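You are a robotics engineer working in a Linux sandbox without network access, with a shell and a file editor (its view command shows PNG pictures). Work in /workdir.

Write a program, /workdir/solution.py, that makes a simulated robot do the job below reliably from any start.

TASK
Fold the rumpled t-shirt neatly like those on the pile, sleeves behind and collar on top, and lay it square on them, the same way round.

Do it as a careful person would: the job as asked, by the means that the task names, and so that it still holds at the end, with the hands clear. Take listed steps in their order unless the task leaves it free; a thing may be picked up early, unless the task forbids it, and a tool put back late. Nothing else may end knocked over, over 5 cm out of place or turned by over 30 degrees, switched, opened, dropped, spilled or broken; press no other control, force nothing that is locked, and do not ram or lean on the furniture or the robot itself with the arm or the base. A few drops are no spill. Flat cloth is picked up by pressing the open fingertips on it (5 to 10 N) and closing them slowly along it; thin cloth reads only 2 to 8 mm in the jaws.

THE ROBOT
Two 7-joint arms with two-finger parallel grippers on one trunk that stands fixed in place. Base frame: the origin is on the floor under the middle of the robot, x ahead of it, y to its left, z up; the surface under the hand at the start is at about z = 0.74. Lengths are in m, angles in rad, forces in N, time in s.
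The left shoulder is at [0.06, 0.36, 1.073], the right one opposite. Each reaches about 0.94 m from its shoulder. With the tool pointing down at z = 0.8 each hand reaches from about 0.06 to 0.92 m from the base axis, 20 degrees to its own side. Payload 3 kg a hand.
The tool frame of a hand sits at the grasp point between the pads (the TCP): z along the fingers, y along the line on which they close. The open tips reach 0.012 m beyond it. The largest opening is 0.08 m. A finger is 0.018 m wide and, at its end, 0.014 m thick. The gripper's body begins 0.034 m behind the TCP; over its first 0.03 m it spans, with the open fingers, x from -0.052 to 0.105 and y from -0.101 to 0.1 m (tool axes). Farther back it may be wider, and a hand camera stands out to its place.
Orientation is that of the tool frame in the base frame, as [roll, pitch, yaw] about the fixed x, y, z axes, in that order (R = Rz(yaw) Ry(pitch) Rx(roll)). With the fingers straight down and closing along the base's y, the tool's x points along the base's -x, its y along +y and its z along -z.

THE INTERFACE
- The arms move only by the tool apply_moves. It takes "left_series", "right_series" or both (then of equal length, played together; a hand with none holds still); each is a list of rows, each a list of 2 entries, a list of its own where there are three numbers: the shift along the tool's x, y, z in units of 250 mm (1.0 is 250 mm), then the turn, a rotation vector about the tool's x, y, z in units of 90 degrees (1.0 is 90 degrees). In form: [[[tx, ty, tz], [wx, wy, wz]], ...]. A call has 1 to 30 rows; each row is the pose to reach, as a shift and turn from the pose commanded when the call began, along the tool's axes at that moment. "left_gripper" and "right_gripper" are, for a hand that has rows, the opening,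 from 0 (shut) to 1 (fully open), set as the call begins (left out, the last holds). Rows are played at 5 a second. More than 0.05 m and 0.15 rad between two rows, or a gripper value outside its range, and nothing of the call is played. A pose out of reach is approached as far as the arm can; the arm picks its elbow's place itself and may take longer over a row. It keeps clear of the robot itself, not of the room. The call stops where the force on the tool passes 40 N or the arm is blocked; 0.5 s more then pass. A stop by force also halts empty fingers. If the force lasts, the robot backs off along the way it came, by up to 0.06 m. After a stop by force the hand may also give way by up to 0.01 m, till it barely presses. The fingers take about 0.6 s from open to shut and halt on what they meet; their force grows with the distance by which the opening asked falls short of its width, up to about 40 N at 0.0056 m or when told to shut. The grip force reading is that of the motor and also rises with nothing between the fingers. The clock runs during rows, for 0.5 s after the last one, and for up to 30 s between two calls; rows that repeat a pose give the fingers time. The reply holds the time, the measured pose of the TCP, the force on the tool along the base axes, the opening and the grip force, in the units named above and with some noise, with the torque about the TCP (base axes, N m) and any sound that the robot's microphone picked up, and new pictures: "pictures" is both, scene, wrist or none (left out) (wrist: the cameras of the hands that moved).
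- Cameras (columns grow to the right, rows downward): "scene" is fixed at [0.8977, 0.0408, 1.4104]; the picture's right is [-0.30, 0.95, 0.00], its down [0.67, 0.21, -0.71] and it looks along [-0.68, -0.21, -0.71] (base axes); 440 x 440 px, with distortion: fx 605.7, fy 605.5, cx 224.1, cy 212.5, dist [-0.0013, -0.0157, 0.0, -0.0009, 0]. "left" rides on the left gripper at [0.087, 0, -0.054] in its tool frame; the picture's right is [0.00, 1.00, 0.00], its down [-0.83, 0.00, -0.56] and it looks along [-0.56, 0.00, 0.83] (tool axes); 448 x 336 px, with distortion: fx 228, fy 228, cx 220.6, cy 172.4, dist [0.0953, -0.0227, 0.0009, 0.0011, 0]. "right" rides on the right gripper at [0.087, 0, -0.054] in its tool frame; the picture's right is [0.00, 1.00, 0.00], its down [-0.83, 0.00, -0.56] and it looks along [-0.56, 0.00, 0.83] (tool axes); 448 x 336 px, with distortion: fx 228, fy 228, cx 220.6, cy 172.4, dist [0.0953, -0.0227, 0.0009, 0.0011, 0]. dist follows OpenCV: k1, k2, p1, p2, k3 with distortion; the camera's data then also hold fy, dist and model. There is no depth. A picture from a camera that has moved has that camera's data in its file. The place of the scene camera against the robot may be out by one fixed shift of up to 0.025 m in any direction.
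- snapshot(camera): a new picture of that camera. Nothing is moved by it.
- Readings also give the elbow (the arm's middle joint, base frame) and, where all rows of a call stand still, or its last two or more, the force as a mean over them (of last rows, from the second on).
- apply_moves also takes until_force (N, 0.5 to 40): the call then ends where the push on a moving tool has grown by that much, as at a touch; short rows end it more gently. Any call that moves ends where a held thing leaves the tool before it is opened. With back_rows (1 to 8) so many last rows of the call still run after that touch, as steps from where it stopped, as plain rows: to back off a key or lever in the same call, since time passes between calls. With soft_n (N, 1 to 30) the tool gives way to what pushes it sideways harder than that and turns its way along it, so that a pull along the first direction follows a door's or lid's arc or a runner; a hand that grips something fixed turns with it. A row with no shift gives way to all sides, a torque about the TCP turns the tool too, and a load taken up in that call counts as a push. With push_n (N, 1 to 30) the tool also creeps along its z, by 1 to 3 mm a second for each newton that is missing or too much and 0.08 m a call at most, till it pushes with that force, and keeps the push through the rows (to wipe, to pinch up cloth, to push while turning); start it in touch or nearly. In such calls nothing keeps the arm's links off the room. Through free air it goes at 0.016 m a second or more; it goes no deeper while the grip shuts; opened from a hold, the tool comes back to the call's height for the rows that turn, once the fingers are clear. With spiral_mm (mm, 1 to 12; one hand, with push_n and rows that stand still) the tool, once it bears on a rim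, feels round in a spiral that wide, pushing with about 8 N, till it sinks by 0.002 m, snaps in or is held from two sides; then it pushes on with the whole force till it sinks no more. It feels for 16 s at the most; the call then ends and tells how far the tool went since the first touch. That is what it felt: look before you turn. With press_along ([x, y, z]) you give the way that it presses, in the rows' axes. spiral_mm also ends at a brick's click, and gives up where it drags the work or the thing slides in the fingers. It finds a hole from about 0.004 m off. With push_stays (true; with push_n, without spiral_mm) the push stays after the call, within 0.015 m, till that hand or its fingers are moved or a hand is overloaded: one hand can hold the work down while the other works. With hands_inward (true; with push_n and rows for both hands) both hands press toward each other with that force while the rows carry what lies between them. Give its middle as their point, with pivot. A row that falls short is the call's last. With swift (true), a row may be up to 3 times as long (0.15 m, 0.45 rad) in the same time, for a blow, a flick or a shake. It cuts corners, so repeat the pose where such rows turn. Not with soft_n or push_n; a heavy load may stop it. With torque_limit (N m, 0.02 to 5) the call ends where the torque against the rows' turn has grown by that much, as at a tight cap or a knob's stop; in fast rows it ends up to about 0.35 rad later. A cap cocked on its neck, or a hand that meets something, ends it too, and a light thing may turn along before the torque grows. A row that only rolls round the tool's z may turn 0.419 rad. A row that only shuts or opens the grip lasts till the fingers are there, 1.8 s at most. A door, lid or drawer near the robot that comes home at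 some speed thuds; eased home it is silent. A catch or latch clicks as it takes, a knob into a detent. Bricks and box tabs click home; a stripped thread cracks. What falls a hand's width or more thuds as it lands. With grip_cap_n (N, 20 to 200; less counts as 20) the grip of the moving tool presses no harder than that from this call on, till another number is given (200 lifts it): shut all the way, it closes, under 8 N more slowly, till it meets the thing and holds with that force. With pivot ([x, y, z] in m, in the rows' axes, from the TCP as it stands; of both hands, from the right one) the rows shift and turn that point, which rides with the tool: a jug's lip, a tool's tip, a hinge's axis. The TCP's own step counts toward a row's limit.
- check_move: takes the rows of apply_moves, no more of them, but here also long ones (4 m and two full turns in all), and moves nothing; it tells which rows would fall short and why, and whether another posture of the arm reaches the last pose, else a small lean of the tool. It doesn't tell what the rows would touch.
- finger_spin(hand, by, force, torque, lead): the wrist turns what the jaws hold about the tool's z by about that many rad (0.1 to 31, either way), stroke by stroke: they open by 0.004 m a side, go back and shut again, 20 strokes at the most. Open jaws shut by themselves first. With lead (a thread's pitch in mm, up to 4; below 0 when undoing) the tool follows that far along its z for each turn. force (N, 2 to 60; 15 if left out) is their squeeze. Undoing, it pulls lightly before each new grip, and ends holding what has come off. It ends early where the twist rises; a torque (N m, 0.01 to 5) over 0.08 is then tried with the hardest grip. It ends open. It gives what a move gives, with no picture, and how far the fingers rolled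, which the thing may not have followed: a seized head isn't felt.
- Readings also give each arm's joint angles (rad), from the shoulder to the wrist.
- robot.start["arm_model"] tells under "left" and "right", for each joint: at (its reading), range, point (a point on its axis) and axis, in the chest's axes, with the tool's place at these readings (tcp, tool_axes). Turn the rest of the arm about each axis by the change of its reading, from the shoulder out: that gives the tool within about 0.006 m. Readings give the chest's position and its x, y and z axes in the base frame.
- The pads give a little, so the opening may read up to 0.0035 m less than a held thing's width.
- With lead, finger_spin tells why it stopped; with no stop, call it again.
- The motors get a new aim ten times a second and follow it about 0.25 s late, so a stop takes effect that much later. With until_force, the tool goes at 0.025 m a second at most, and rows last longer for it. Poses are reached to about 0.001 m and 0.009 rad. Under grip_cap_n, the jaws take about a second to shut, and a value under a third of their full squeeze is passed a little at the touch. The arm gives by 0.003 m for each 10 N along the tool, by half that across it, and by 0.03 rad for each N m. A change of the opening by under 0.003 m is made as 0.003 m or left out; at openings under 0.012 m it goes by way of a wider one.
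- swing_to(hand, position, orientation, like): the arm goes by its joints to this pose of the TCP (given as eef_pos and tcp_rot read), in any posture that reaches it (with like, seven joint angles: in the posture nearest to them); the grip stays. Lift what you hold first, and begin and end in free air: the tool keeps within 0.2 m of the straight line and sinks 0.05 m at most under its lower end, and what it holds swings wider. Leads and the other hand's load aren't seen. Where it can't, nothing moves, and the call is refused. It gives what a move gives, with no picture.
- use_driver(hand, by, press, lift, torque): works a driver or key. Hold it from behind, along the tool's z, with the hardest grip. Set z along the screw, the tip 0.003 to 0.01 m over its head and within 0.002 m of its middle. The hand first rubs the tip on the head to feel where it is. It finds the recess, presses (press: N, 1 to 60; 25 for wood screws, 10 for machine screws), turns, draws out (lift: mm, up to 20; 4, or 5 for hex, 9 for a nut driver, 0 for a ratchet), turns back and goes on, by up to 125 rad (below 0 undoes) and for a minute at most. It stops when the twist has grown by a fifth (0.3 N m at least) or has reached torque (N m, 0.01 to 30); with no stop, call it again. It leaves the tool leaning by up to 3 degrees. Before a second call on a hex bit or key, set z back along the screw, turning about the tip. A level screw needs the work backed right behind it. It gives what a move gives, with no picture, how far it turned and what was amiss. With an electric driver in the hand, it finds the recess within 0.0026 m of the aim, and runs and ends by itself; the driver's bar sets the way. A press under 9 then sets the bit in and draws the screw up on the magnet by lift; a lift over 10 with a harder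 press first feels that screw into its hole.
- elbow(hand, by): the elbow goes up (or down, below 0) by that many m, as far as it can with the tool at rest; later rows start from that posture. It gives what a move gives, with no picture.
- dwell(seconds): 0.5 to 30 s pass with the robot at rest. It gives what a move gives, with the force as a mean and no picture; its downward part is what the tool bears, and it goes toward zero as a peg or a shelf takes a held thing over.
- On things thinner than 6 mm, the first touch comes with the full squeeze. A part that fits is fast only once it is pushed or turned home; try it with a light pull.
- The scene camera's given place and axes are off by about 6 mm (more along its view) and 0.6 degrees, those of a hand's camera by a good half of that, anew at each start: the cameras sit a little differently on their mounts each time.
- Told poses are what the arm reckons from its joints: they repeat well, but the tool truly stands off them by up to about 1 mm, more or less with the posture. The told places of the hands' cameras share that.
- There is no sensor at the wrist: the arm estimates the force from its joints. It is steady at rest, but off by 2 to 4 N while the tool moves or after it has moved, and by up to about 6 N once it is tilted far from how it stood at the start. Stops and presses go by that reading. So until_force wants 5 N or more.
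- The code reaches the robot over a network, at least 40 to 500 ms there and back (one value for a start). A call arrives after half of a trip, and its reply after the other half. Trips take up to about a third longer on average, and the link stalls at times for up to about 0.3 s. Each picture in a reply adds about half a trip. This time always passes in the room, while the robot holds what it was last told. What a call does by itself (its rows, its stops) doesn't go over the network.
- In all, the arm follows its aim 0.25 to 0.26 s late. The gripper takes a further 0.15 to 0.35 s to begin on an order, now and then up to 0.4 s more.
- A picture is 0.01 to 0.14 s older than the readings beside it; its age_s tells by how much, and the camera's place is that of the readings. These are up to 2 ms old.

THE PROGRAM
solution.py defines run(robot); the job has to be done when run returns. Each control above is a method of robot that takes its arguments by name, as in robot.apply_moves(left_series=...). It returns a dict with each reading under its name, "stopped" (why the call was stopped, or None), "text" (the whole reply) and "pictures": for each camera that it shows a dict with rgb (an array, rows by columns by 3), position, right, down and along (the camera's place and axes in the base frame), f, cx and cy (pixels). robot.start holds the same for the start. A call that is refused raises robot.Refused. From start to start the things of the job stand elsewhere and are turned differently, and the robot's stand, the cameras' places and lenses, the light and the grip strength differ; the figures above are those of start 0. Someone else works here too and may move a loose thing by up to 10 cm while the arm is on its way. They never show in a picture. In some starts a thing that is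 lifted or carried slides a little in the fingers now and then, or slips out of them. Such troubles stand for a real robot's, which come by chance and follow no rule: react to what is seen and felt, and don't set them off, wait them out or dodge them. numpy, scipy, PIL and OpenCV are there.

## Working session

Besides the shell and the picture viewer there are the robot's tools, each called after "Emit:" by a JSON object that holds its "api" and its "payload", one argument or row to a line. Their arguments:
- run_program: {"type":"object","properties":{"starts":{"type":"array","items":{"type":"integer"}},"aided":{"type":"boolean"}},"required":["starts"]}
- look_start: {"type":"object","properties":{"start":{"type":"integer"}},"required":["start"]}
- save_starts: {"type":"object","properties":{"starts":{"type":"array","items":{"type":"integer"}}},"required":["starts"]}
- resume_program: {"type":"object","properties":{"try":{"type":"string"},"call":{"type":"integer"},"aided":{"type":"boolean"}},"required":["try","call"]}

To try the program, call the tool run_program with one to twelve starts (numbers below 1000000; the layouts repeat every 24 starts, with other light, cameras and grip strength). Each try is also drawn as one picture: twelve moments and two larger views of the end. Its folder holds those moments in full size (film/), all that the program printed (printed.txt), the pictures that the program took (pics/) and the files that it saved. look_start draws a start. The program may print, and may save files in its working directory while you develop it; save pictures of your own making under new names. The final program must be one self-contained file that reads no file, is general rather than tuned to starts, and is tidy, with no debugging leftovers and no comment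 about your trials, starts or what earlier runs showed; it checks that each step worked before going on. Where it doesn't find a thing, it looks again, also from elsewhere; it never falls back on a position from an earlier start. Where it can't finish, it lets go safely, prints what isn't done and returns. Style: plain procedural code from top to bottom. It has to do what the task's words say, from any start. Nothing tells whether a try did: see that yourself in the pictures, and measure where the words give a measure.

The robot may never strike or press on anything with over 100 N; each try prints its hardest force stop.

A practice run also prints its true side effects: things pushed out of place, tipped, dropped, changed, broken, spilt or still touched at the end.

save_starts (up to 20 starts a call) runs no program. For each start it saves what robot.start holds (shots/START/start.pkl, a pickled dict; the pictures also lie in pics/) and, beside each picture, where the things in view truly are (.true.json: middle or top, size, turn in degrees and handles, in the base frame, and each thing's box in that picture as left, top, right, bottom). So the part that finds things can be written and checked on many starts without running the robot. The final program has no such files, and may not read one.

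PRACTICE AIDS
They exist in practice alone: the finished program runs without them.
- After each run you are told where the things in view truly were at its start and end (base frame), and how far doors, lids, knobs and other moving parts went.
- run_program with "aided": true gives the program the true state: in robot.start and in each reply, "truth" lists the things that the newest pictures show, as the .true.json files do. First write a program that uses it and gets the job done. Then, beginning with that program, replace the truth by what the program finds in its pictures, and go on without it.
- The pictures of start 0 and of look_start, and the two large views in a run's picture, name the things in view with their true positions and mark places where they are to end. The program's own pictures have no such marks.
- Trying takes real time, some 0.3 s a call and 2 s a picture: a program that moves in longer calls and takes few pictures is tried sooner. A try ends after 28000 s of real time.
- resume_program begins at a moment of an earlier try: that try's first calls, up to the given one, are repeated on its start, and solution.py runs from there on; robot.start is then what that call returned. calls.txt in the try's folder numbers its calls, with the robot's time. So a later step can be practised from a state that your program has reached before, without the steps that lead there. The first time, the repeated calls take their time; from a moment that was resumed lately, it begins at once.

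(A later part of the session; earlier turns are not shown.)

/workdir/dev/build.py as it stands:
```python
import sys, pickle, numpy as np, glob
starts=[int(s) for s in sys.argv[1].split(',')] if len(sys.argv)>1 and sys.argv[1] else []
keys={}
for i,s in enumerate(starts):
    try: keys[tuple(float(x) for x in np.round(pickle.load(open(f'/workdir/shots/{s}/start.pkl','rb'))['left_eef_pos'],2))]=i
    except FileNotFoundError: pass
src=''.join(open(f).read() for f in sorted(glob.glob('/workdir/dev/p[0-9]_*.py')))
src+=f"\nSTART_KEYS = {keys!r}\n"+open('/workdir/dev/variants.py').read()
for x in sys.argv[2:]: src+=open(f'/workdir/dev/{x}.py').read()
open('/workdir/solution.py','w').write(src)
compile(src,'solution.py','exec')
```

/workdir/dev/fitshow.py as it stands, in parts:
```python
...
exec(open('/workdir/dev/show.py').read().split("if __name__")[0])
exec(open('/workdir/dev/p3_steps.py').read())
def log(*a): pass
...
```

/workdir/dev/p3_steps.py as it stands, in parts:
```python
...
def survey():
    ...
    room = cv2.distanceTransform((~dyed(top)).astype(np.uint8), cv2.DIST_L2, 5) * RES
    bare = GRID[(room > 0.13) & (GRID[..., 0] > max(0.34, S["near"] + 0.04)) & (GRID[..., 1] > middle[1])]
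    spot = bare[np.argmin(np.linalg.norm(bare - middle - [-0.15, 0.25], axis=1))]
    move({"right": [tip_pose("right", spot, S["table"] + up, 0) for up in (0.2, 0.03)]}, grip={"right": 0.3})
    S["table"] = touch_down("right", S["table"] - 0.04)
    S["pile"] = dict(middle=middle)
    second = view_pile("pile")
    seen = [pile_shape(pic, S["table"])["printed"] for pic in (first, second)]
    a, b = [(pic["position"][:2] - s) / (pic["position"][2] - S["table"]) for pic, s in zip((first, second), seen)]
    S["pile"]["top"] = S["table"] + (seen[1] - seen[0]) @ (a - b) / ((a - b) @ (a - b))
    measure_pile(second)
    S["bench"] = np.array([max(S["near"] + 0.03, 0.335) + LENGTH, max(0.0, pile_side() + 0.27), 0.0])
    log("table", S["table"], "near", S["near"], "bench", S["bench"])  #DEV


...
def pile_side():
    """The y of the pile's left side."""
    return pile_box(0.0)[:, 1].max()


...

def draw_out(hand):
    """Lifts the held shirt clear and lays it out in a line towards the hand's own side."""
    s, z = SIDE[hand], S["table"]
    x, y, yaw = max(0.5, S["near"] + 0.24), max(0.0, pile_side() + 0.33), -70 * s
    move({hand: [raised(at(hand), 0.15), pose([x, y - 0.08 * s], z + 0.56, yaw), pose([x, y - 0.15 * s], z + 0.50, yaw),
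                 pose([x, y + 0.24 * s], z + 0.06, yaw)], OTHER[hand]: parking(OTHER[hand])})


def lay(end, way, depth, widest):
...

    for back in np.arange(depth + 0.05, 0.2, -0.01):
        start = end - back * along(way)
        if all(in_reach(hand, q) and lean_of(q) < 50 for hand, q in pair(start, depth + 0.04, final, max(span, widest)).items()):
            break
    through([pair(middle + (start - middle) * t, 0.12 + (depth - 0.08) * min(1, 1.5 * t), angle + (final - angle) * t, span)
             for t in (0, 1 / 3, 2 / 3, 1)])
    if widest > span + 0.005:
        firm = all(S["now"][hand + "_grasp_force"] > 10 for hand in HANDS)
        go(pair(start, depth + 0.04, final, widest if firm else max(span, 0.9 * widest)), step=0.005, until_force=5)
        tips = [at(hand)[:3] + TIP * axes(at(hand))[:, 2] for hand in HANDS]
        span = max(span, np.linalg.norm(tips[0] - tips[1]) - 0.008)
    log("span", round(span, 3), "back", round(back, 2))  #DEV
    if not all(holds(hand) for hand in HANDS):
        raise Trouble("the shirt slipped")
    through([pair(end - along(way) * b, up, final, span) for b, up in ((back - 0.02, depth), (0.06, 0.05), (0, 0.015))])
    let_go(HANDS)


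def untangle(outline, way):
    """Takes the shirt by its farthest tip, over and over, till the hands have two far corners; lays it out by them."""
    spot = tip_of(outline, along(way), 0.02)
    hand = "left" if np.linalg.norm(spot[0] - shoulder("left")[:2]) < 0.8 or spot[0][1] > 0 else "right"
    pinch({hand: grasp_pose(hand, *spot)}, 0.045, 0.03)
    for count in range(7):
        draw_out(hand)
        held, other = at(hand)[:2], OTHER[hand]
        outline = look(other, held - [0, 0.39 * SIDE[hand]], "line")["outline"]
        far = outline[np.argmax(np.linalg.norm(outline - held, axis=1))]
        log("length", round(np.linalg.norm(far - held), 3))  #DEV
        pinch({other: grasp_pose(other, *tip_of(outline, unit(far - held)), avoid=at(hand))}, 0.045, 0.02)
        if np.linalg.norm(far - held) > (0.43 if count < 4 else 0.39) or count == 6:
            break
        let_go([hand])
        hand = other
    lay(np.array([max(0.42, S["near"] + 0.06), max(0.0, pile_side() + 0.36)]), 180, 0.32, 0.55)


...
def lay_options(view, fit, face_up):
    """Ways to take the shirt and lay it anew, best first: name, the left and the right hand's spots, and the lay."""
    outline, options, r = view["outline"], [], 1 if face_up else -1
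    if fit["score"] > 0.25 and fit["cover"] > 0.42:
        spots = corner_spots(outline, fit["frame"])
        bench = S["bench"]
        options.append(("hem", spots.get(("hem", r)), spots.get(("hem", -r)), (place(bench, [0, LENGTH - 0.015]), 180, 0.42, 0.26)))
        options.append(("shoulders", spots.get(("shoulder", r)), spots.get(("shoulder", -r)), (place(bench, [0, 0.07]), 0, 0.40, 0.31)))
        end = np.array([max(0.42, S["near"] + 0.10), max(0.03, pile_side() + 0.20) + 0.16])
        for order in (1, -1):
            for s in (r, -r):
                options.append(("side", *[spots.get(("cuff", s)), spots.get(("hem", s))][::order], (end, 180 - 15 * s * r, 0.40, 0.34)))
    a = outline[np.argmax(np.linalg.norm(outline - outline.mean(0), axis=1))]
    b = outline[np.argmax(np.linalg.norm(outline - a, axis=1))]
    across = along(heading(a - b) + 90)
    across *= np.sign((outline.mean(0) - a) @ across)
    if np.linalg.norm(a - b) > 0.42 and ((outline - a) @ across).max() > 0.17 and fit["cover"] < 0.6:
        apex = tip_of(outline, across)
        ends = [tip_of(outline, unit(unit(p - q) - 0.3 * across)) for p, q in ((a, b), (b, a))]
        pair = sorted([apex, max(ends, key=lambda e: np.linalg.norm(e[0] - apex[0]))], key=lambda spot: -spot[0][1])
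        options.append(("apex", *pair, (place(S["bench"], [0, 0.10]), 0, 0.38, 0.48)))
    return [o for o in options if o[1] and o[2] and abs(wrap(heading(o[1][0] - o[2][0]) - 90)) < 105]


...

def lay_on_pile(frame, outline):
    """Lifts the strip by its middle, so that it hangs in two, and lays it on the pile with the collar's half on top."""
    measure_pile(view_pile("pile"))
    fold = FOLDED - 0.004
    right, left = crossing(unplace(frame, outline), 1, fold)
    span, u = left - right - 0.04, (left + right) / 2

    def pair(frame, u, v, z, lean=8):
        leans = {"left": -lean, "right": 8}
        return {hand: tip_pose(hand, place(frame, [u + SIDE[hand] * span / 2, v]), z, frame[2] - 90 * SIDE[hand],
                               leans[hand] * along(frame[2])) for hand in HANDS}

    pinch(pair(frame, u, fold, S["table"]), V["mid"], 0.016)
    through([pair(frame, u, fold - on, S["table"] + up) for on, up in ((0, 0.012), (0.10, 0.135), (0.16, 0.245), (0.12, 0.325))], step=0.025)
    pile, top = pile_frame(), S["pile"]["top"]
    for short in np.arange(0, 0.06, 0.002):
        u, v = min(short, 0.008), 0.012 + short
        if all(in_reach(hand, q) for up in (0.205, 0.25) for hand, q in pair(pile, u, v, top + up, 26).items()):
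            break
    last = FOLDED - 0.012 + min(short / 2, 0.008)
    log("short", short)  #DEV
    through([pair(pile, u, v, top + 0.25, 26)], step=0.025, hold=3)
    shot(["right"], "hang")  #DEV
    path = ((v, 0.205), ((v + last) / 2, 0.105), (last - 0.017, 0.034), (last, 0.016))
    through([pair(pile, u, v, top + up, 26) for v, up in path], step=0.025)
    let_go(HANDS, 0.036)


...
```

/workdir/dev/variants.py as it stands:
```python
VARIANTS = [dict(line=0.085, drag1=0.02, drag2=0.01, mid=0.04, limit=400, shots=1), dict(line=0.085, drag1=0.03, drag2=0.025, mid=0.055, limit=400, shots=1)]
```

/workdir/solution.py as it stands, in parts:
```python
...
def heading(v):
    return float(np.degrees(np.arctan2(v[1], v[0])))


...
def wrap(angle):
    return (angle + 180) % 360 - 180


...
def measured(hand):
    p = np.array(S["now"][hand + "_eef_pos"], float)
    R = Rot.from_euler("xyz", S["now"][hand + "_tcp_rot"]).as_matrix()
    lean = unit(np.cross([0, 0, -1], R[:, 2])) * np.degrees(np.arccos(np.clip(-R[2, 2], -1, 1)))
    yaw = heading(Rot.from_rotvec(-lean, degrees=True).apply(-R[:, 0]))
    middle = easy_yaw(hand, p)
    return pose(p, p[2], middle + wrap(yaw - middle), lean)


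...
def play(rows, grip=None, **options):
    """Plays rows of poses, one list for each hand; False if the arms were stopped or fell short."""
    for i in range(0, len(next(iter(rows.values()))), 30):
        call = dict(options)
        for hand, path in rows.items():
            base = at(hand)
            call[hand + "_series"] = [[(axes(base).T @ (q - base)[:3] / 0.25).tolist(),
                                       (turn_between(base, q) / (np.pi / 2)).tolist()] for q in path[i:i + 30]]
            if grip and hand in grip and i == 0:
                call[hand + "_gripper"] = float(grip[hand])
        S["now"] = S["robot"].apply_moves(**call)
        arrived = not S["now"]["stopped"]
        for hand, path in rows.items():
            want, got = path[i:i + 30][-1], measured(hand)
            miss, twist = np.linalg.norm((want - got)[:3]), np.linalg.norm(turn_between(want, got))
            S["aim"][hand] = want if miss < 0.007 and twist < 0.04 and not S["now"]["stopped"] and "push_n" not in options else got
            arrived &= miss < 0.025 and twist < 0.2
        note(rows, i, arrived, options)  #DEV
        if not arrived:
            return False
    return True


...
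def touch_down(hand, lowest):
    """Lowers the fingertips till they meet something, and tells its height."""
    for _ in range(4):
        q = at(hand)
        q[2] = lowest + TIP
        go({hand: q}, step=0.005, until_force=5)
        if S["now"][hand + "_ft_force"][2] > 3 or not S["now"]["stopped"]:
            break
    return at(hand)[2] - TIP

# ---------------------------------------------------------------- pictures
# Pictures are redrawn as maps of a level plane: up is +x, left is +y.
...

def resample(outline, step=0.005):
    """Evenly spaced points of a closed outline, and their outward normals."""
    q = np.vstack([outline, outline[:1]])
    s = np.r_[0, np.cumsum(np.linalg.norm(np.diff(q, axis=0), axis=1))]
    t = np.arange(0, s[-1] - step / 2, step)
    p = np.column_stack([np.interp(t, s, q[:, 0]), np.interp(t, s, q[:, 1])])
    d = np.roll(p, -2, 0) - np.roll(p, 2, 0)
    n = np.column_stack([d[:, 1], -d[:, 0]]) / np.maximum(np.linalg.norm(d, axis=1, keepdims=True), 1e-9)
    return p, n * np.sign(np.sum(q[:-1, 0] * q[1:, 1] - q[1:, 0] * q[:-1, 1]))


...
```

```bash
cd /workdir; python3 - <<'E'
s=open('/workdir/dev/p3_steps.py').read()
s=s.replace("if o[1] and o[2] and abs(wrap(heading(o[1][0] - o[2][0]) - 90)) < 105]","if o[1] and o[2] and np.linalg.norm(o[1][0] - o[2][0]) > 0.21\n            and abs(wrap(heading(o[1][0] - o[2][0]) - 90)) < 105]")
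open('/workdir/dev/p3_steps.py','w').write(s)
E
python3 dev/build.py ""; cat > dev/mock.py <<'E'
import sys, os, pickle, inspect, glob, numpy as np, cv2
os.makedirs('/workdir/tmp/mock',exist_ok=True); os.chdir('/workdir/tmp/mock')
G={}; exec(open('/workdir/solution.py').read(),G)
from scipy.spatial.transform import Rotation as Rot
PILES={0:(.487,-.442),1:(.587,-.442),3:(.487,-.342),4:(.437,-.242),5:(.537,-.292),6:(.537,-.192),11:(.437,-.192),13:(.587,-.342),14:(.537,-.392),17:(.437,-.492),18:(.637,-.392)}
place,PAT,S=G['place'],G['PATTERN'],G['S']
PRINT=np.array([[-.05,.07],[.05,.07],[.05,.19],[-.05,.19]])
class Robot:
    class Refused(Exception): pass
    def __init__(s,k):
        s.start=pickle.load(open(f'/workdir/shots/{k}/start.pkl','rb')); s.pile=np.array(PILES[k]); s.t=0; s.msgs=[]
        s.p={h:np.array(s.start[h+'_eef_pos']) for h in G['HANDS']}; s.R={h:Rot.from_euler('xyz',s.start[h+'_tcp_rot']).as_matrix() for h in G['HANDS']}
        s.g={h:1 for h in G['HANDS']}; a=np.linspace(0,6.28,30); s.shirt=s.pile+[0.04,0.39]+0.11*np.c_[np.cos(a),np.sin(a)]; s.pr=None; s.onpile=False; s.lean=0
    def apply_moves(s,**k):
        who=[f.function for f in inspect.stack()[1:8]]; stopped=None; fz=0
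        for h in G['HANDS']:
            if h+'_series' not in k: continue
            rows=k[h+'_series']; assert 1<=len(rows)<=30; n=len(rows); p0,R0=s.p[h],s.R[h]; s.g[h]=k.get(h+'_gripper',s.g[h]); assert 0<=s.g[h]<=1
            for t,w in rows:
                p=p0+R0@np.array(t)*.25; R=R0@Rot.from_rotvec(np.array(w)*np.pi/2).as_matrix()
                if np.linalg.norm(p-s.p[h])>.05 or Rot.from_matrix(s.R[h].T@R).magnitude()>.15: s.msgs.append(f'ROWLIMIT {who}')
                z=R[:,2]; c=p-.207*z-G['shoulder'](h); st=np.hypot(c@z,np.linalg.norm(c-(c@z)*z)-.088)
                if not .215<st<.719: s.msgs.append(f'REACH {h} {st:.3f} {np.round(p,2)} {[w for w in who if w not in ("play","go","move","through","job","run")][:2]}')
                if p[2]<.752: p[2]=.752; stopped='force' if 'until_force' in k else None; fz=6
                s.p[h],s.R[h]=p,R
        s.t+=n*.2+1
        r=dict(stopped=stopped,clock=s.t,text='')
        for h in G['HANDS']: r.update({h+'_eef_pos':s.p[h].tolist(),h+'_tcp_rot':Rot.from_matrix(s.R[h]).as_euler('xyz').tolist(),h+'_ft_force':[0,0,fz],h+'_width':max(.003,.08*s.g[h]),h+'_grasp_force':40})
        L={f.function:f.frame.f_locals for f in inspect.stack()[1:9]}
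        if 'draw_out' in who and 'untangle' in who:
            h=L['draw_out']['hand']; sd=G['SIDE'][h]; s.shirt=s.p[h][:2]+np.array([[0,0],[.06,-.3*sd],[0,-(.36 if h=='left' else .46)*sd],[-.06,-.3*sd]]); s.pr=None
        if 'let_go' in who:
            l,rr=s.p['left'][:2],s.p['right'][:2]
            def by(A,B,poly,pr):
                f=np.array([0,0,G['heading'](l-rr)-G['heading'](np.subtract(A,B))-90]); f[:2]=(l+rr)/2-place(f,(np.array(A)+B)/2)
                s.f=f; s.shirt=place(f,poly); s.pr=place(f,PRINT) if pr else None
            if 'lay' in who and 'untangle' in who:
                by([.23,.12],[-.145,.42],np.array([p for p in PAT if p[1]<.12+(.23-p[0])*.8+.03]),False)
            elif 'lay' in who:
                n=L['spread']['name']
                if n=='side': by([.225,.12],[.125,.417],PAT,True)
                elif n=='hem': by([.125,.417],[-.125,.417],PAT,True)
                else: by([.15,.07],[-.15,.07],PAT,True)
            elif 'tuck' in who:
                sd=L['tuck']['s']; uv=G['unplace'](s.f,s.shirt); uv=G['resample'](uv)[0]; uv[:,0]=sd*np.minimum(sd*uv[:,0],.092); s.f[:2]=place(s.f,[sd*L['tuck']['drag'],0]); s.shirt=place(s.f,uv); s.pr=place(s.f,PRINT)
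            elif 'lay_on_pile' in who: s.shirt=None; s.pr=None
        return r
    def snapshot(s,camera):
        R=s.R[camera]; pic=dict(s.start['pictures'][camera]); pic.update(position=s.p[camera]+R@[.087,0,-.054],right=R@[0,1,0],down=R@[-.829,0,-.559],along=R@[-.559,0,.829],dist=[0]*5)
        im=np.full((336,448,3),50,np.uint8)
        def poly(xy,z,col):
            d=np.c_[xy,np.full(len(xy),z)]-pic['position']; w=np.maximum(d@pic['along'],.02)
            cv2.fillPoly(im,[np.round(np.c_[d@pic['right']/w*pic['f']+pic['cx'],d@pic['down']/w*pic['fy']+pic['cy']]).astype(np.int32)],col)
        poly(s.pile+[[-.23,-.18],[.47,-.18],[.47,1.2],[-.23,1.2]],.74,(200,200,200))
        if s.shirt is not None: poly(s.shirt,.744,(30,120,120))
        if s.pr is not None: poly(s.pr,.744,(230,230,220))
        pf=np.array([s.pile[0]+.1145,s.pile[1],0])
        poly(place(pf,[[-.09,.013],[.09,.013],[.09,.229],[-.09,.229]]),.795,(30,120,120)); poly(place(pf,PRINT),.8,(230,230,220))
        pic['rgb']=im; return dict(pictures={camera:pic})
for k in (map(int,sys.argv[1].split(',')) if len(sys.argv)>1 else PILES):
    if os.path.exists('log.txt'): os.remove('log.txt')
    S.clear(); r=Robot(k); G['run'](r); L=open('log.txt').read().split('\n')
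    print(k,'t',round(r.t),[l for l in L if l[:2]=='==' or l[:5] in('TROUB','FATAL','short','span ')]); print('   ',*list(dict.fromkeys(r.msgs))[:5],sep='\n    ') if r.msgs else 0
    if any('Traceback' in l for l in L): print('\n'.join(L[-12:]))
E
time python3 dev/mock.py
```

```text
The shirt lies folded on the pile.
0 t 214 ['== untangle', 'span 0.542 back 0.37', '== side', 'span 0.332 back 0.45', '== hem', 'span 0.252 back 0.47', '== fold', 'short 0.0']
The shirt lies folded on the pile.
1 t 215 ['== untangle', 'span 0.542 back 0.37', '== side', 'span 0.332 back 0.45', '== hem', 'span 0.252 back 0.47', '== fold', 'short 0.02']
The shirt lies folded on the pile.
3 t 213 ['== untangle', 'span 0.542 back 0.37', '== side', 'span 0.332 back 0.45', '== hem', 'span 0.252 back 0.47', '== fold', 'short 0.0']
The shirt lies folded on the pile.
4 t 216 ['== untangle', 'span 0.542 back 0.37', '== side', 'span 0.332 back 0.45', '== hem', 'span 0.252 back 0.47', '== fold', 'short 0.0']
Not done: the shirt does not lie neatly folded on the pile.
5 t 469 ['== untangle', 'span 0.542 back 0.37', '== side', 'span 0.332 back 0.45', '== side', 'span 0.332 back 0.45', '== side', 'span 0.332 back 0.45', '== side', 'span 0.332 back 0.45', '== untangle', 'span 0.542 back 0.37', '== untangle', 'span 0.542 back 0.37', '== side', 'span 0.332 back 0.45', '== side', 'span 0.332 back 0.45', '== side', 'span 0.332 back 0.45', '== side', 'span 0.332 back 0.45', '== untangle', 'span 0.542 back 0.37']
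Not done: the shirt does not lie neatly folded on the pile.
6 t 411 ['== untangle', 'span 0.542 back 0.37', '== side', 'span 0.332 back 0.45', '== side', 'span 0.332 back 0.45', '== side', 'span 0.332 back 0.45', '== side', 'span 0.332 back 0.45', '== untangle', 'span 0.542 back 0.37', '== untangle', 'span 0.542 back 0.37', '== side', 'span 0.332 back 0.45', '== side', 'span 0.332 back 0.45', '== side', 'span 0.332 back 0.45', '== side', 'span 0.332 back 0.45']
The shirt lies folded on the pile.
11 t 219 ['== untangle', 'span 0.542 back 0.37', '== side', 'span 0.332 back 0.45', '== hem', 'span 0.252 back 0.47', '== fold', 'short 0.0']
The shirt lies folded on the pile.
13 t 213 ['== untangle', 'span 0.542 back 0.37', '== side', 'span 0.332 back 0.45', '== hem', 'span 0.252 back 0.47', '== fold', 'short 0.0']
The shirt lies folded on the pile.
14 t 214 ['== untangle', 'span 0.542 back 0.37', '== side', 'span 0.332 back 0.45', '== hem', 'span 0.252 back 0.47', '== fold', 'short 0.0']
The shirt lies folded on the pile.
17 t 216 ['== untangle', 'span 0.542 back 0.37', '== side', 'span 0.332 back 0.45', '== hem', 'span 0.252 back 0.47', '== fold', 'short 0.0']
The shirt lies folded on the pile.
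18 t 214 ['== untangle', 'span 0.542 back 0.37', '== side', 'span 0.332 back 0.41', '== hem', 'span 0.252 back 0.47', '== fold', 'short 0.016']
real	0m46.935s
user	0m45.676s
sys	0m1.647s
```

```bash
cd /workdir; python3 dev/mock.py 6 >/dev/null; grep -n "fit\|==\|bench" tmp/mock/log.txt | head -8; grep "lay<spread" tmp/mock/log.txt | head -3 | cut -c1-200
```

```text
9:table 0.74 near 0.30399999999999994 bench [0.767 0.168 0.   ]
12:fit [ 0.703  0.229 38.85 ] 0.128 0.01 0.267 down
13:== untangle
40:fit [ 0.659  0.392 38.259] 0.672 0.003 0.724 down
41:== side
52:fit [ 0.714  0.384 56.373] 0.98 0.003 0.996 up
53:== side
64:fit [ 0.714  0.384 56.373] 0.98 0.003 0.996 up
#36 lay<spread t=95.6/1 | l [0.892, 0.306, 1.19] [23, -2, -32] F[0, 0, 0] w=0.003 g=40 | r [0.806, -0.025, 1.191] [94, 11, -25] F[0, 0, 0] w=0.003 g=40 free
#45 lay<spread t=120.4/2 | l [0.892, 0.306, 1.19] [-50, -2, -32] F[0, 0, 0] w=0.003 g=40 | r [0.806, -0.025, 1.191] [56, 11, -25] F[0, 0, 0] w=0.003 g=40 free
#54 lay<spread t=145.2/2 | l [0.892, 0.306, 1.19] [-50, -2, -32] F[0, 0, 0] w=0.003 g=40 | r [0.806, -0.025, 1.191] [56, 11, -25] F[0, 0, 0] w=0.003 g=40 free
```

```bash
cd /workdir; python3 - <<'E'
s=open('/workdir/dev/p3_steps.py').read()
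s=s.replace("end = np.array([max(0.42, S[\"near\"] + 0.10), max(0.03, pile_side() + 0.20) + 0.16])","end = np.array([max(0.40, S[\"near\"] + 0.06), max(0.04, pile_side() + 0.22) + 0.16])")
s=s.replace("(end, 180 - 15 * s * r, 0.40, 0.34)","(end, 180, 0.40, 0.34)")
open('/workdir/dev/p3_steps.py','w').write(s)
E
python3 dev/build.py "0,1,3,4,5,6,11,13,14,17,18,20"; python3 dev/mock.py | grep -v "^The shirt"; grep "pinch<spread" tmp/mock/log.txt | cut -c1-200 | head -7
```

```text
0 t 214 ['== untangle', 'span 0.542 back 0.37', '== side', 'span 0.332 back 0.45', '== hem', 'span 0.252 back 0.47', '== fold', 'short 0.0']
1 t 213 ['== untangle', 'span 0.542 back 0.37', '== side', 'span 0.332 back 0.45', '== hem', 'span 0.252 back 0.47', '== fold', 'short 0.018000000000000002']
3 t 212 ['== untangle', 'span 0.542 back 0.37', '== side', 'span 0.332 back 0.45', '== hem', 'span 0.252 back 0.47', '== fold', 'short 0.0']
4 t 216 ['== untangle', 'span 0.542 back 0.37', '== side', 'span 0.332 back 0.45', '== hem', 'span 0.252 back 0.47', '== fold', 'short 0.0']
5 t 215 ['== untangle', 'span 0.542 back 0.37', '== side', 'span 0.332 back 0.45', '== hem', 'span 0.252 back 0.47', '== fold', 'short 0.0']
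6 t 215 ['== untangle', 'span 0.542 back 0.37', '== side', 'span 0.332 back 0.42', '== hem', 'span 0.252 back 0.47', '== fold', 'short 0.0']
11 t 217 ['== untangle', 'span 0.542 back 0.37', '== side', 'span 0.332 back 0.42', '== hem', 'span 0.252 back 0.47', '== fold', 'short 0.0']
13 t 214 ['== untangle', 'span 0.542 back 0.37', '== side', 'span 0.332 back 0.45', '== hem', 'span 0.252 back 0.47', '== fold', 'short 0.0']
14 t 214 ['== untangle', 'span 0.542 back 0.37', '== side', 'span 0.332 back 0.45', '== hem', 'span 0.252 back 0.47', '== fold', 'short 0.0']
17 t 216 ['== untangle', 'span 0.542 back 0.37', '== side', 'span 0.332 back 0.45', '== hem', 'span 0.252 back 0.47', '== fold', 'short 0.0']
18 t 215 ['== untangle', 'span 0.542 back 0.37', '== side', 'span 0.332 back 0.4', '== hem', 'span 0.252 back 0.47', '== fold', 'short 0.016']
#33 pinch<spread t=87.4/1 | l [0.749, -0.051, 0.761] [-33, -5, -8] F[0, 0, 0] w=0.04 g=40 | r [0.455, -0.16, 0.761] [38, 0, 0] F[0, 0, 0] w=0.04 g=40
#34 pinch<spread t=88.8/1 | l [0.749, -0.051, 0.761] [-33, -5, -8] F[0, 0, 0] w=0.003 g=40 | r [0.455, -0.16, 0.761] [38, 0, 0] F[0, 0, 0] w=0.003 g=40
#42 pinch<spread t=112.8/2 | l [0.466, 0.044, 0.761] [-109, 0, 0] F[0, 0, 0] w=0.04 g=40 | r [0.699, -0.035, 0.761] [71, 0, 0] F[0, 0, 0] w=0.04 g=40
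#43 pinch<spread t=114.2/2 | l [0.466, 0.044, 0.761] [-109, 0, 0] F[0, 0, 0] w=0.003 g=40 | r [0.699, -0.035, 0.761] [71, 0, 0] F[0, 0, 0] w=0.003 g=40
```

Emit:
{"api": "run_program", "payload": {
  "starts": [0,1,3,4,5,6,11,13,14,17,18,20],
  "aided": true
}}

```text
start 0: the program ran to its end; ended at 408 s after 187 calls; force stops 1, the hardest at 40 N; side effects: none; picture: runs/017_start0/film.png
truly, at the start (base frame, m): teal t-shirt middle [0.524, -0.056, 0.77], its own corners (two of the hem, then the upper outer ends) [[0.49, -0.042, 0.741], [0.503, 0.015, 0.742], [0.482, -0.021, 0.763], [0.558, -0.059, 0.741]], the middle of its top edge [0.561, 0.005, 0.742], 20% lying open; folded teal t-shirt middle [0.487, -0.442, 0.792], turned -90.0 degrees; folded teal t-shirt middle [0.5, -0.443, 0.771], turned -89.0 degrees; folded teal t-shirt middle [0.491, -0.44, 0.75], turned -91.0 degrees
truly, at the end (base frame, m): teal t-shirt middle [0.533, -0.017, 0.757], its own corners (two of the hem, then the upper outer ends) [[0.485, -0.228, 0.742], [0.449, -0.017, 0.752], [0.498, 0.211, 0.742], [0.543, -0.037, 0.741]], the middle of its top edge [0.542, 0.084, 0.742], 38% lying open; folded teal t-shirt middle [0.487, -0.442, 0.792], turned -90.0 degrees; folded teal t-shirt middle [0.5, -0.443, 0.771], turned -89.0 degrees; folded teal t-shirt middle [0.491, -0.44, 0.75], turned -91.0 degrees
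Starting that step again: the fingers caught no cloth
Starting that step again: the fingers caught no cloth
Starting that step again: the fingers caught no cloth
Starting that step again: the fingers caught no cloth
Starting that step again: the fingers caught no cloth
Starting that step again: the fingers caught no cloth
Starting that step again: the fingers caught no cloth
Starting that step again: the fingers caught no cloth
Starting that step again: the fingers caught no cloth
Starting that step again: the fingers caught no cloth
Starting that step again: the fingers caught no cloth
Starting that step again: the fingers caught no cloth
Starting that step again: the fingers caught no cloth
Starting that step again: the fingers caught no cloth
Not done: the shirt does not lie neatly folded on the pile.

start 1: the program ran to its end; ended at 333 s after 108 calls; force stops 1, the hardest at 40 N; side effects: none; picture: runs/017_start1/film.png
truly, at the start (base frame, m): teal t-shirt middle [0.63, 0.047, 0.77], its own corners (two of the hem, then the upper outer ends) [[0.593, 0.047, 0.741], [0.585, 0.105, 0.742], [0.578, 0.064, 0.763], [0.662, 0.057, 0.741]], the middle of its top edge [0.642, 0.118, 0.743], 21% lying open; folded teal t-shirt middle [0.587, -0.442, 0.792], turned -90.0 degrees; folded teal t-shirt middle [0.6, -0.443, 0.771], turned -89.0 degrees; folded teal t-shirt middle [0.591, -0.44, 0.75], turned -91.0 degrees
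truly, at the end (base frame, m): teal t-shirt middle [0.556, -0.425, 0.819], its own corners (two of the hem, then the upper outer ends) [[0.627, -0.375, 0.808], [0.631, -0.475, 0.804], [0.597, -0.419, 0.811], [0.611, -0.467, 0.821]], the middle of its top edge [0.662, -0.424, 0.808], 27% lying open; folded teal t-shirt middle [0.587, -0.442, 0.792], turned -90.0 degrees; folded teal t-shirt middle [0.6, -0.443, 0.771], turned -89.0 degrees
The shirt lies folded on the pile.

start 3: the program ran to its end; ended at 427 s after 137 calls; force stops 1, the hardest at 40 N; side effects: none; picture: runs/017_start3/film.png
truly, at the start (base frame, m): teal t-shirt middle [0.593, 0.082, 0.77], its own corners (two of the hem, then the upper outer ends) [[0.561, 0.1, 0.741], [0.581, 0.155, 0.742], [0.556, 0.122, 0.763], [0.626, 0.075, 0.741]], the middle of its top edge [0.638, 0.138, 0.743], 21% lying open; folded teal t-shirt middle [0.487, -0.342, 0.792], turned -90.0 degrees; folded teal t-shirt middle [0.5, -0.343, 0.771], turned -89.0 degrees; folded teal t-shirt middle [0.491, -0.34, 0.75], turned -91.0 degrees
truly, at the end (base frame, m): teal t-shirt middle [0.564, 0.19, 0.746], its own corners (two of the hem, then the upper outer ends) [[0.391, 0.024, 0.751], [0.542, 0.055, 0.742], [0.82, 0.164, 0.743], [0.387, 0.371, 0.751]], the middle of its top edge [0.645, 0.355, 0.742], 79% lying open; folded teal t-shirt middle [0.487, -0.342, 0.792], turned -90.0 degrees; folded teal t-shirt middle [0.5, -0.343, 0.771], turned -89.0 degrees; folded teal t-shirt middle [0.491, -0.34, 0.75], turned -91.0 degrees
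Starting that step again: the fingers caught no cloth
Starting that step again: the fingers caught no cloth
Starting that step again: the fingers caught no cloth
Starting that step again: the fingers caught no cloth
Not done: the shirt does not lie neatly folded on the pile.

start 4: the program ran to its end; ended at 438 s after 146 calls; force stops 0; side effects: none; picture: runs/017_start4/film.png
truly, at the start (base frame, m): teal t-shirt middle [0.529, 0.201, 0.77], its own corners (two of the hem, then the upper outer ends) [[0.492, 0.204, 0.741], [0.487, 0.262, 0.742], [0.478, 0.221, 0.763], [0.562, 0.21, 0.741]], the middle of its top edge [0.545, 0.271, 0.743], 21% lying open; folded teal t-shirt middle [0.437, -0.242, 0.792], turned -90.0 degrees; folded teal t-shirt middle [0.45, -0.243, 0.771], turned -89.0 degrees
truly, at the end (base frame, m): teal t-shirt middle [0.559, 0.116, 0.748], its own corners (two of the hem, then the upper outer ends) [[0.332, 0.122, 0.742], [0.332, 0.071, 0.742], [0.674, 0.157, 0.741], [0.66, 0.064, 0.752]], the middle of its top edge [0.754, 0.128, 0.742], 50% lying open; folded teal t-shirt middle [0.437, -0.242, 0.792], turned -90.0 degrees; folded teal t-shirt middle [0.45, -0.243, 0.771], turned -89.0 degrees; folded teal t-shirt middle [0.441, -0.24, 0.75], turned -91.0 degrees
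Starting that step again: stopped in row 23 (left hand): the arm was blocked (arm near the robot's body); the commanded pose is now the measured one
solution.py:715: RuntimeWarning: Mean of empty slice.
  "print at", np.round(unplace(frame, GRID[view["printed"]].mean(0)), 3), "\n", np.round(edges, 3))  #DEV
  ret = um.true_divide(
Starting that step again: the sides did not fold straight
Not done: the shirt does not lie neatly folded on the pile.

start 5: the program ran to its end; ended at 298 s after 99 calls; force stops 1, the hardest at 40 N; side effects: none; picture: runs/017_start5/film.png
truly, at the start (base frame, m): teal t-shirt middle [0.623, 0.12, 0.77], its own corners (two of the hem, then the upper outer ends) [[0.588, 0.13, 0.741], [0.595, 0.189, 0.742], [0.578, 0.151, 0.763], [0.657, 0.121, 0.741]], the middle of its top edge [0.654, 0.185, 0.743], 21% lying open; folded teal t-shirt middle [0.537, -0.292, 0.792], turned -90.0 degrees; folded teal t-shirt middle [0.55, -0.293, 0.771], turned -89.0 degrees; folded teal t-shirt middle [0.541, -0.29, 0.75], turned -91.0 degrees
truly, at the end (base frame, m): teal t-shirt middle [0.533, -0.3, 0.816], its own corners (two of the hem, then the upper outer ends) [[0.613, -0.22, 0.812], [0.622, -0.386, 0.806], [0.583, -0.274, 0.815], [0.571, -0.286, 0.82]], the middle of its top edge [0.643, -0.295, 0.804], 31% lying open; folded teal t-shirt middle [0.538, -0.292, 0.792], turned -90.0 degrees; folded teal t-shirt middle [0.55, -0.293, 0.771], turned -89.0 degrees
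The shirt lies folded on the pile.

start 6: the program ran to its end; ended at 426 s after 174 calls; force stops 1, the hardest at 40 N; side effects: none; picture: runs/017_start6/film.png
truly, at the start (base frame, m): teal t-shirt middle [0.577, 0.275, 0.77], its own corners (two of the hem, then the upper outer ends) [[0.548, 0.298, 0.741], [0.577, 0.349, 0.742], [0.546, 0.32, 0.763], [0.609, 0.264, 0.741]], the middle of its top edge [0.63, 0.324, 0.743], 21% lying open; folded teal t-shirt middle [0.537, -0.192, 0.792], turned -90.0 degrees; folded teal t-shirt middle [0.55, -0.193, 0.771], turned -89.0 degrees; folded teal t-shirt middle [0.541, -0.19, 0.75], turned -91.0 degrees
truly, at the end (base frame, m): teal t-shirt middle [0.573, 0.268, 0.746], its own corners (two of the hem, then the upper outer ends) [[0.389, 0.096, 0.76], [0.59, 0.12, 0.744], [0.828, 0.236, 0.741], [0.392, 0.45, 0.748]], the middle of its top edge [0.651, 0.431, 0.742], 83% lying open
Starting that step again: the fingers caught no cloth
Starting that step again: the fingers caught no cloth
Starting that step again: the fingers caught no cloth
Starting that step again: the fingers caught no cloth
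Starting that step again: the fingers caught no cloth
Starting that step again: the fingers caught no cloth
Starting that step again: the fingers caught no cloth
Starting that step again: the fingers caught no cloth
Starting that step again: the fingers caught no cloth
Starting that step again: the fingers caught no cloth
Starting that step again: the fingers caught no cloth
Not done: the shirt does not lie neatly folded on the pile.

start 11: the program ran to its end; ended at 293 s after 90 calls; force stops 0; side effects: none; picture: runs/017_start11/film.png
truly, at the start (base frame, m): teal t-shirt middle [0.544, 0.29, 0.77], its own corners (two of the hem, then the upper outer ends) [[0.511, 0.304, 0.741], [0.525, 0.361, 0.742], [0.503, 0.326, 0.763], [0.578, 0.286, 0.741]], the middle of its top edge [0.583, 0.35, 0.743], 21% lying open; folded teal t-shirt middle [0.437, -0.192, 0.792], turned -90.0 degrees; folded teal t-shirt middle [0.45, -0.193, 0.771], turned -89.0 degrees; folded teal t-shirt middle [0.441, -0.19, 0.75], turned -91.0 degrees
truly, at the end (base frame, m): teal t-shirt middle [0.426, -0.193, 0.815], its own corners (two of the hem, then the upper outer ends) [[0.499, -0.134, 0.804], [0.497, -0.278, 0.805], [0.468, -0.178, 0.808], [0.479, -0.214, 0.822]], the middle of its top edge [0.532, -0.188, 0.804], 29% lying open; folded teal t-shirt middle [0.473, -0.198, 0.792], turned -94.0 degrees
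The shirt lies folded on the pile.

start 13: the program ran to its end; ended at 435 s after 134 calls; force stops 1, the hardest at 40 N; side effects: none; picture: runs/017_start13/film.png
truly, at the start (base frame, m): teal t-shirt middle [0.665, 0.102, 0.77], its own corners (two of the hem, then the upper outer ends) [[0.629, 0.102, 0.741], [0.619, 0.16, 0.742], [0.613, 0.119, 0.763], [0.698, 0.113, 0.741]], the middle of its top edge [0.676, 0.173, 0.743], 21% lying open; folded teal t-shirt middle [0.587, -0.342, 0.792], turned -90.0 degrees; folded teal t-shirt middle [0.6, -0.343, 0.771], turned -89.0 degrees; folded teal t-shirt middle [0.591, -0.34, 0.75], turned -91.0 degrees
truly, at the end (base frame, m): teal t-shirt middle [0.563, 0.213, 0.746], its own corners (two of the hem, then the upper outer ends) [[0.668, -0.029, 0.743], [0.438, 0.031, 0.746], [0.428, 0.364, 0.749], [0.793, 0.244, 0.741]], the middle of its top edge [0.595, 0.399, 0.744], 86% lying open; folded teal t-shirt middle [0.587, -0.342, 0.792], turned -90.0 degrees; folded teal t-shirt middle [0.6, -0.343, 0.771], turned -89.0 degrees
Starting that step again: an arm fell short
Not done: the shirt does not lie neatly folded on the pile.

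start 14: the program ran to its end; ended at 416 s after 185 calls; force stops 0; side effects: none; picture: runs/017_start14/film.png
truly, at the start (base frame, m): teal t-shirt middle [0.565, 0.065, 0.77], its own corners (two of the hem, then the upper outer ends) [[0.529, 0.072, 0.741], [0.531, 0.131, 0.742], [0.517, 0.092, 0.763], [0.599, 0.069, 0.741]], the middle of its top edge [0.59, 0.132, 0.743], 21% lying open; folded teal t-shirt middle [0.537, -0.392, 0.792], turned -90.0 degrees; folded teal t-shirt middle [0.55, -0.393, 0.771], turned -89.0 degrees; folded teal t-shirt middle [0.541, -0.39, 0.75], turned -91.0 degrees
truly, at the end (base frame, m): teal t-shirt middle [0.578, 0.201, 0.746], its own corners (two of the hem, then the upper outer ends) [[0.399, 0.027, 0.757], [0.581, 0.04, 0.742], [0.821, 0.186, 0.741], [0.392, 0.373, 0.749]], the middle of its top edge [0.651, 0.373, 0.742], 84% lying open; folded teal t-shirt middle [0.537, -0.392, 0.792], turned -90.0 degrees; folded teal t-shirt middle [0.55, -0.393, 0.771], turned -89.0 degrees; folded teal t-shirt middle [0.541, -0.39, 0.75], turned -91.0 degrees
Starting that step again: the fingers caught no cloth
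Starting that step again: the fingers caught no cloth
Starting that step again: the fingers caught no cloth
Starting that step again: the fingers caught no cloth
Starting that step again: the fingers caught no cloth
Starting that step again: the fingers caught no cloth
Starting that step again: the fingers caught no cloth
Starting that step again: the fingers caught no cloth
Starting that step again: the fingers caught no cloth
Starting that step again: the fingers caught no cloth
Starting that step again: the fingers caught no cloth
Starting that step again: the fingers caught no cloth
Not done: the shirt does not lie neatly folded on the pile.

start 17: the program ran to its end; ended at 303 s after 99 calls; force stops 0; side effects: none; picture: runs/017_start17/film.png
truly, at the start (base frame, m): teal t-shirt middle [0.469, -0.084, 0.77], its own corners (two of the hem, then the upper outer ends) [[0.441, -0.061, 0.741], [0.471, -0.01, 0.742], [0.44, -0.038, 0.763], [0.501, -0.097, 0.741]], the middle of its top edge [0.523, -0.037, 0.743], 21% lying open; folded teal t-shirt middle [0.437, -0.492, 0.792], turned -90.0 degrees; folded teal t-shirt middle [0.45, -0.493, 0.771], turned -89.0 degrees; folded teal t-shirt middle [0.441, -0.49, 0.75], turned -91.0 degrees
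truly, at the end (base frame, m): teal t-shirt middle [0.416, -0.49, 0.813], its own corners (two of the hem, then the upper outer ends) [[0.498, -0.387, 0.792], [0.504, -0.613, 0.758], [0.466, -0.478, 0.808], [0.465, -0.483, 0.819]], the middle of its top edge [0.527, -0.473, 0.804], 32% lying open; folded teal t-shirt middle [0.437, -0.492, 0.792], turned -90.0 degrees; folded teal t-shirt middle [0.45, -0.493, 0.771], turned -89.0 degrees; folded teal t-shirt middle [0.441, -0.49, 0.75], turned -91.0 degrees; notched back rail middle [0.36, 0.63, 0.753], turned 0.0 degrees
The shirt lies folded on the pile.

start 18: the program ran to its end; ended at 409 s after 165 calls; force stops 1, the hardest at 40 N; side effects: none; picture: runs/017_start18/film.png
truly, at the start (base frame, m): teal t-shirt middle [0.735, 0.032, 0.77], its own corners (two of the hem, then the upper outer ends) [[0.708, 0.056, 0.741], [0.739, 0.106, 0.742], [0.707, 0.079, 0.763], [0.767, 0.019, 0.741]], the middle of its top edge [0.791, 0.077, 0.743], 21% lying open; folded teal t-shirt middle [0.637, -0.392, 0.792], turned -90.0 degrees; folded teal t-shirt middle [0.65, -0.393, 0.771], turned -89.0 degrees; folded teal t-shirt middle [0.641, -0.39, 0.75], turned -91.0 degrees
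truly, at the end (base frame, m): teal t-shirt middle [0.633, 0.21, 0.746], its own corners (two of the hem, then the upper outer ends) [[0.718, -0.037, 0.742], [0.497, 0.038, 0.747], [0.475, 0.363, 0.769], [0.779, 0.235, 0.741]], the middle of its top edge [0.674, 0.392, 0.742], 85% lying open; folded teal t-shirt middle [0.637, -0.392, 0.792], turned -90.0 degrees
Starting that step again: the fingers caught no cloth
Starting that step again: the fingers caught no cloth
Starting that step again: the fingers caught no cloth
Starting that step again: the fingers caught no cloth
Starting that step again: the fingers caught no cloth
Starting that step again: the fingers caught no cloth
Starting that step again: the fingers caught no cloth
Starting that step again: the fingers caught no cloth
Starting that step again: an arm fell short
Not done: the shirt does not lie neatly folded on the pile.

start 20: the program ran to its end; ended at 404 s after 135 calls; force stops 0; side effects: none; picture: runs/017_start20/film.png
truly, at the start (base frame, m): teal t-shirt middle [0.575, 0.059, 0.77], its own corners (two of the hem, then the upper outer ends) [[0.539, 0.055, 0.741], [0.523, 0.112, 0.742], [0.521, 0.071, 0.763], [0.606, 0.073, 0.741]], the middle of its top edge [0.579, 0.131, 0.743], 21% lying open; folded teal t-shirt middle [0.537, -0.392, 0.792], turned -90.0 degrees; folded teal t-shirt middle [0.55, -0.393, 0.771], turned -89.0 degrees; folded teal t-shirt middle [0.541, -0.39, 0.75], turned -91.0 degrees
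truly, at the end (base frame, m): teal t-shirt middle [0.521, -0.383, 0.815], its own corners (two of the hem, then the upper outer ends) [[0.594, -0.34, 0.808], [0.593, -0.457, 0.814], [0.592, -0.407, 0.811], [0.574, -0.399, 0.824]], the middle of its top edge [0.639, -0.362, 0.804], 32% lying open; folded teal t-shirt middle [0.537, -0.392, 0.792], turned -90.0 degrees; folded teal t-shirt middle [0.55, -0.393, 0.771], turned -89.0 degrees; folded teal t-shirt middle [0.541, -0.39, 0.75], turned -91.0 degrees
Starting that step again: the sides did not fold straight
The shirt lies folded on the pile.
```

```bash
cd /workdir; for s in 0 1 3 4 5 6 11 13 14 17 18 20; do echo "$s: $(grep -h '^==\|^TROUB\|^length' runs/017_start$s/log.txt | sed 's/TROUBLE the fingers caught no cloth/miss/; s/== //; s/length 0//' | cut -c1-30 | tr '\n' ' ')"; done; grep -h "^table\|touch_down" runs/017_start{0,4}/log.txt | cut -c1-200; grep -h "^table" runs/017_*/log.txt | cut -c1-12 | tr '\n' ' '; python3 dev/show.py 017 'laid|side|end' 8 130 1,5,11,17,20,4
```

```text
0: untangle .363 miss untangle .329 .444 miss untangle miss untangle miss untangle miss untangle miss untangle miss untangle miss untangle miss untangle miss untangle miss untangle miss untangle miss untangle miss 
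1: untangle .337 .447 side side side shoulders hem fold 
3: untangle .369 .487 miss untangle miss untangle .383 .471 side side side side untangle miss untangle miss side 
4: untangle .36 .461 side side side side untangle .419 .395 .481 shoulders hem TROUBLE stopped in row 23 (lef hem fold TROUBLE the sides did not fold 
5: untangle .367 .471 apex side hem shoulders fold 
6: untangle .375 .478 side side untangle miss untangle miss untangle miss untangle miss untangle miss untangle miss untangle miss untangle miss untangle miss untangle miss untangle miss 
11: untangle .363 .448 side side hem fold 
13: untangle .346 .366 .433 apex shoulders hem shoulders fold TROUBLE an arm fell short untangle .406 .462 side side 
14: untangle .354 .454 side side untangle miss untangle miss untangle miss untangle miss untangle miss untangle miss untangle miss untangle miss untangle miss untangle miss untangle miss untangle miss 
17: untangle .362 .442 side untangle .45 shoulders fold 
18: untangle .369 .465 side side untangle miss untangle miss untangle miss untangle miss untangle miss untangle miss untangle miss untangle miss side side shoulders TROUBLE an arm fell short 
20: untangle .325 .401 .472 side hem fold TROUBLE the sides did not fold apex side shoulders fold 
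#4 touch_down<survey t=9.1/11 | r [0.343, -0.192, 0.752] [0, 0, 0] F[0.0, -0.2, 1.5] w=0.024 g=0.1 touched
#5 touch_down<survey t=10.2/12 | r [0.342, -0.192, 0.752] [0, 0, 0] F[-0.1, -0.3, 0.9] w=0.024 g=0.1 touched
#6 touch_down<survey t=11.3/13 | r [0.343, -0.192, 0.752] [0, 0, 0] F[-0.4, 0.0, 0.5] w=0.024 g=0.2 touched
#7 touch_down<survey t=12.4/14 | r [0.343, -0.192, 0.752] [0, 0, 0] F[-0.2, 1.1, 1.9] w=0.024 g=0.2 touched
table 0.7404 near 0.2699999999999999 bench [0.767 0.    0.   ]
#4 touch_down<survey t=8.6/10 | r [0.342, 0.014, 0.753] [0, 0, 0] F[0.5, -2.3, 0.4] w=0.0245 g=0.0 touched
#5 touch_down<survey t=9.5/11 | r [0.342, 0.015, 0.753] [0, 0, 0] F[0.4, -1.8, 0.2] w=0.0245 g=0.5 touched
#6 touch_down<survey t=10.5/12 | r [0.342, 0.014, 0.753] [0, 0, 0] F[0.1, -2.4, -0.1] w=0.0245 g=0.0 touched
#7 touch_down<survey t=11.4/13 | r [0.342, 0.014, 0.753] [0, 0, 0] F[-0.5, -1.0, 1.7] w=0.0245 g=0.1 touched
table 0.7409 near 0.22399999999999987 bench [0.767      0.12515958 0.        ]
table 0.7404 table 0.7398 table 0.7404 table 0.7403 table 0.7404 table 0.7414 table 0.7404 table 0.7404 table 0.7409 table 0.7409 table 0.7407 table 0.7404 
```

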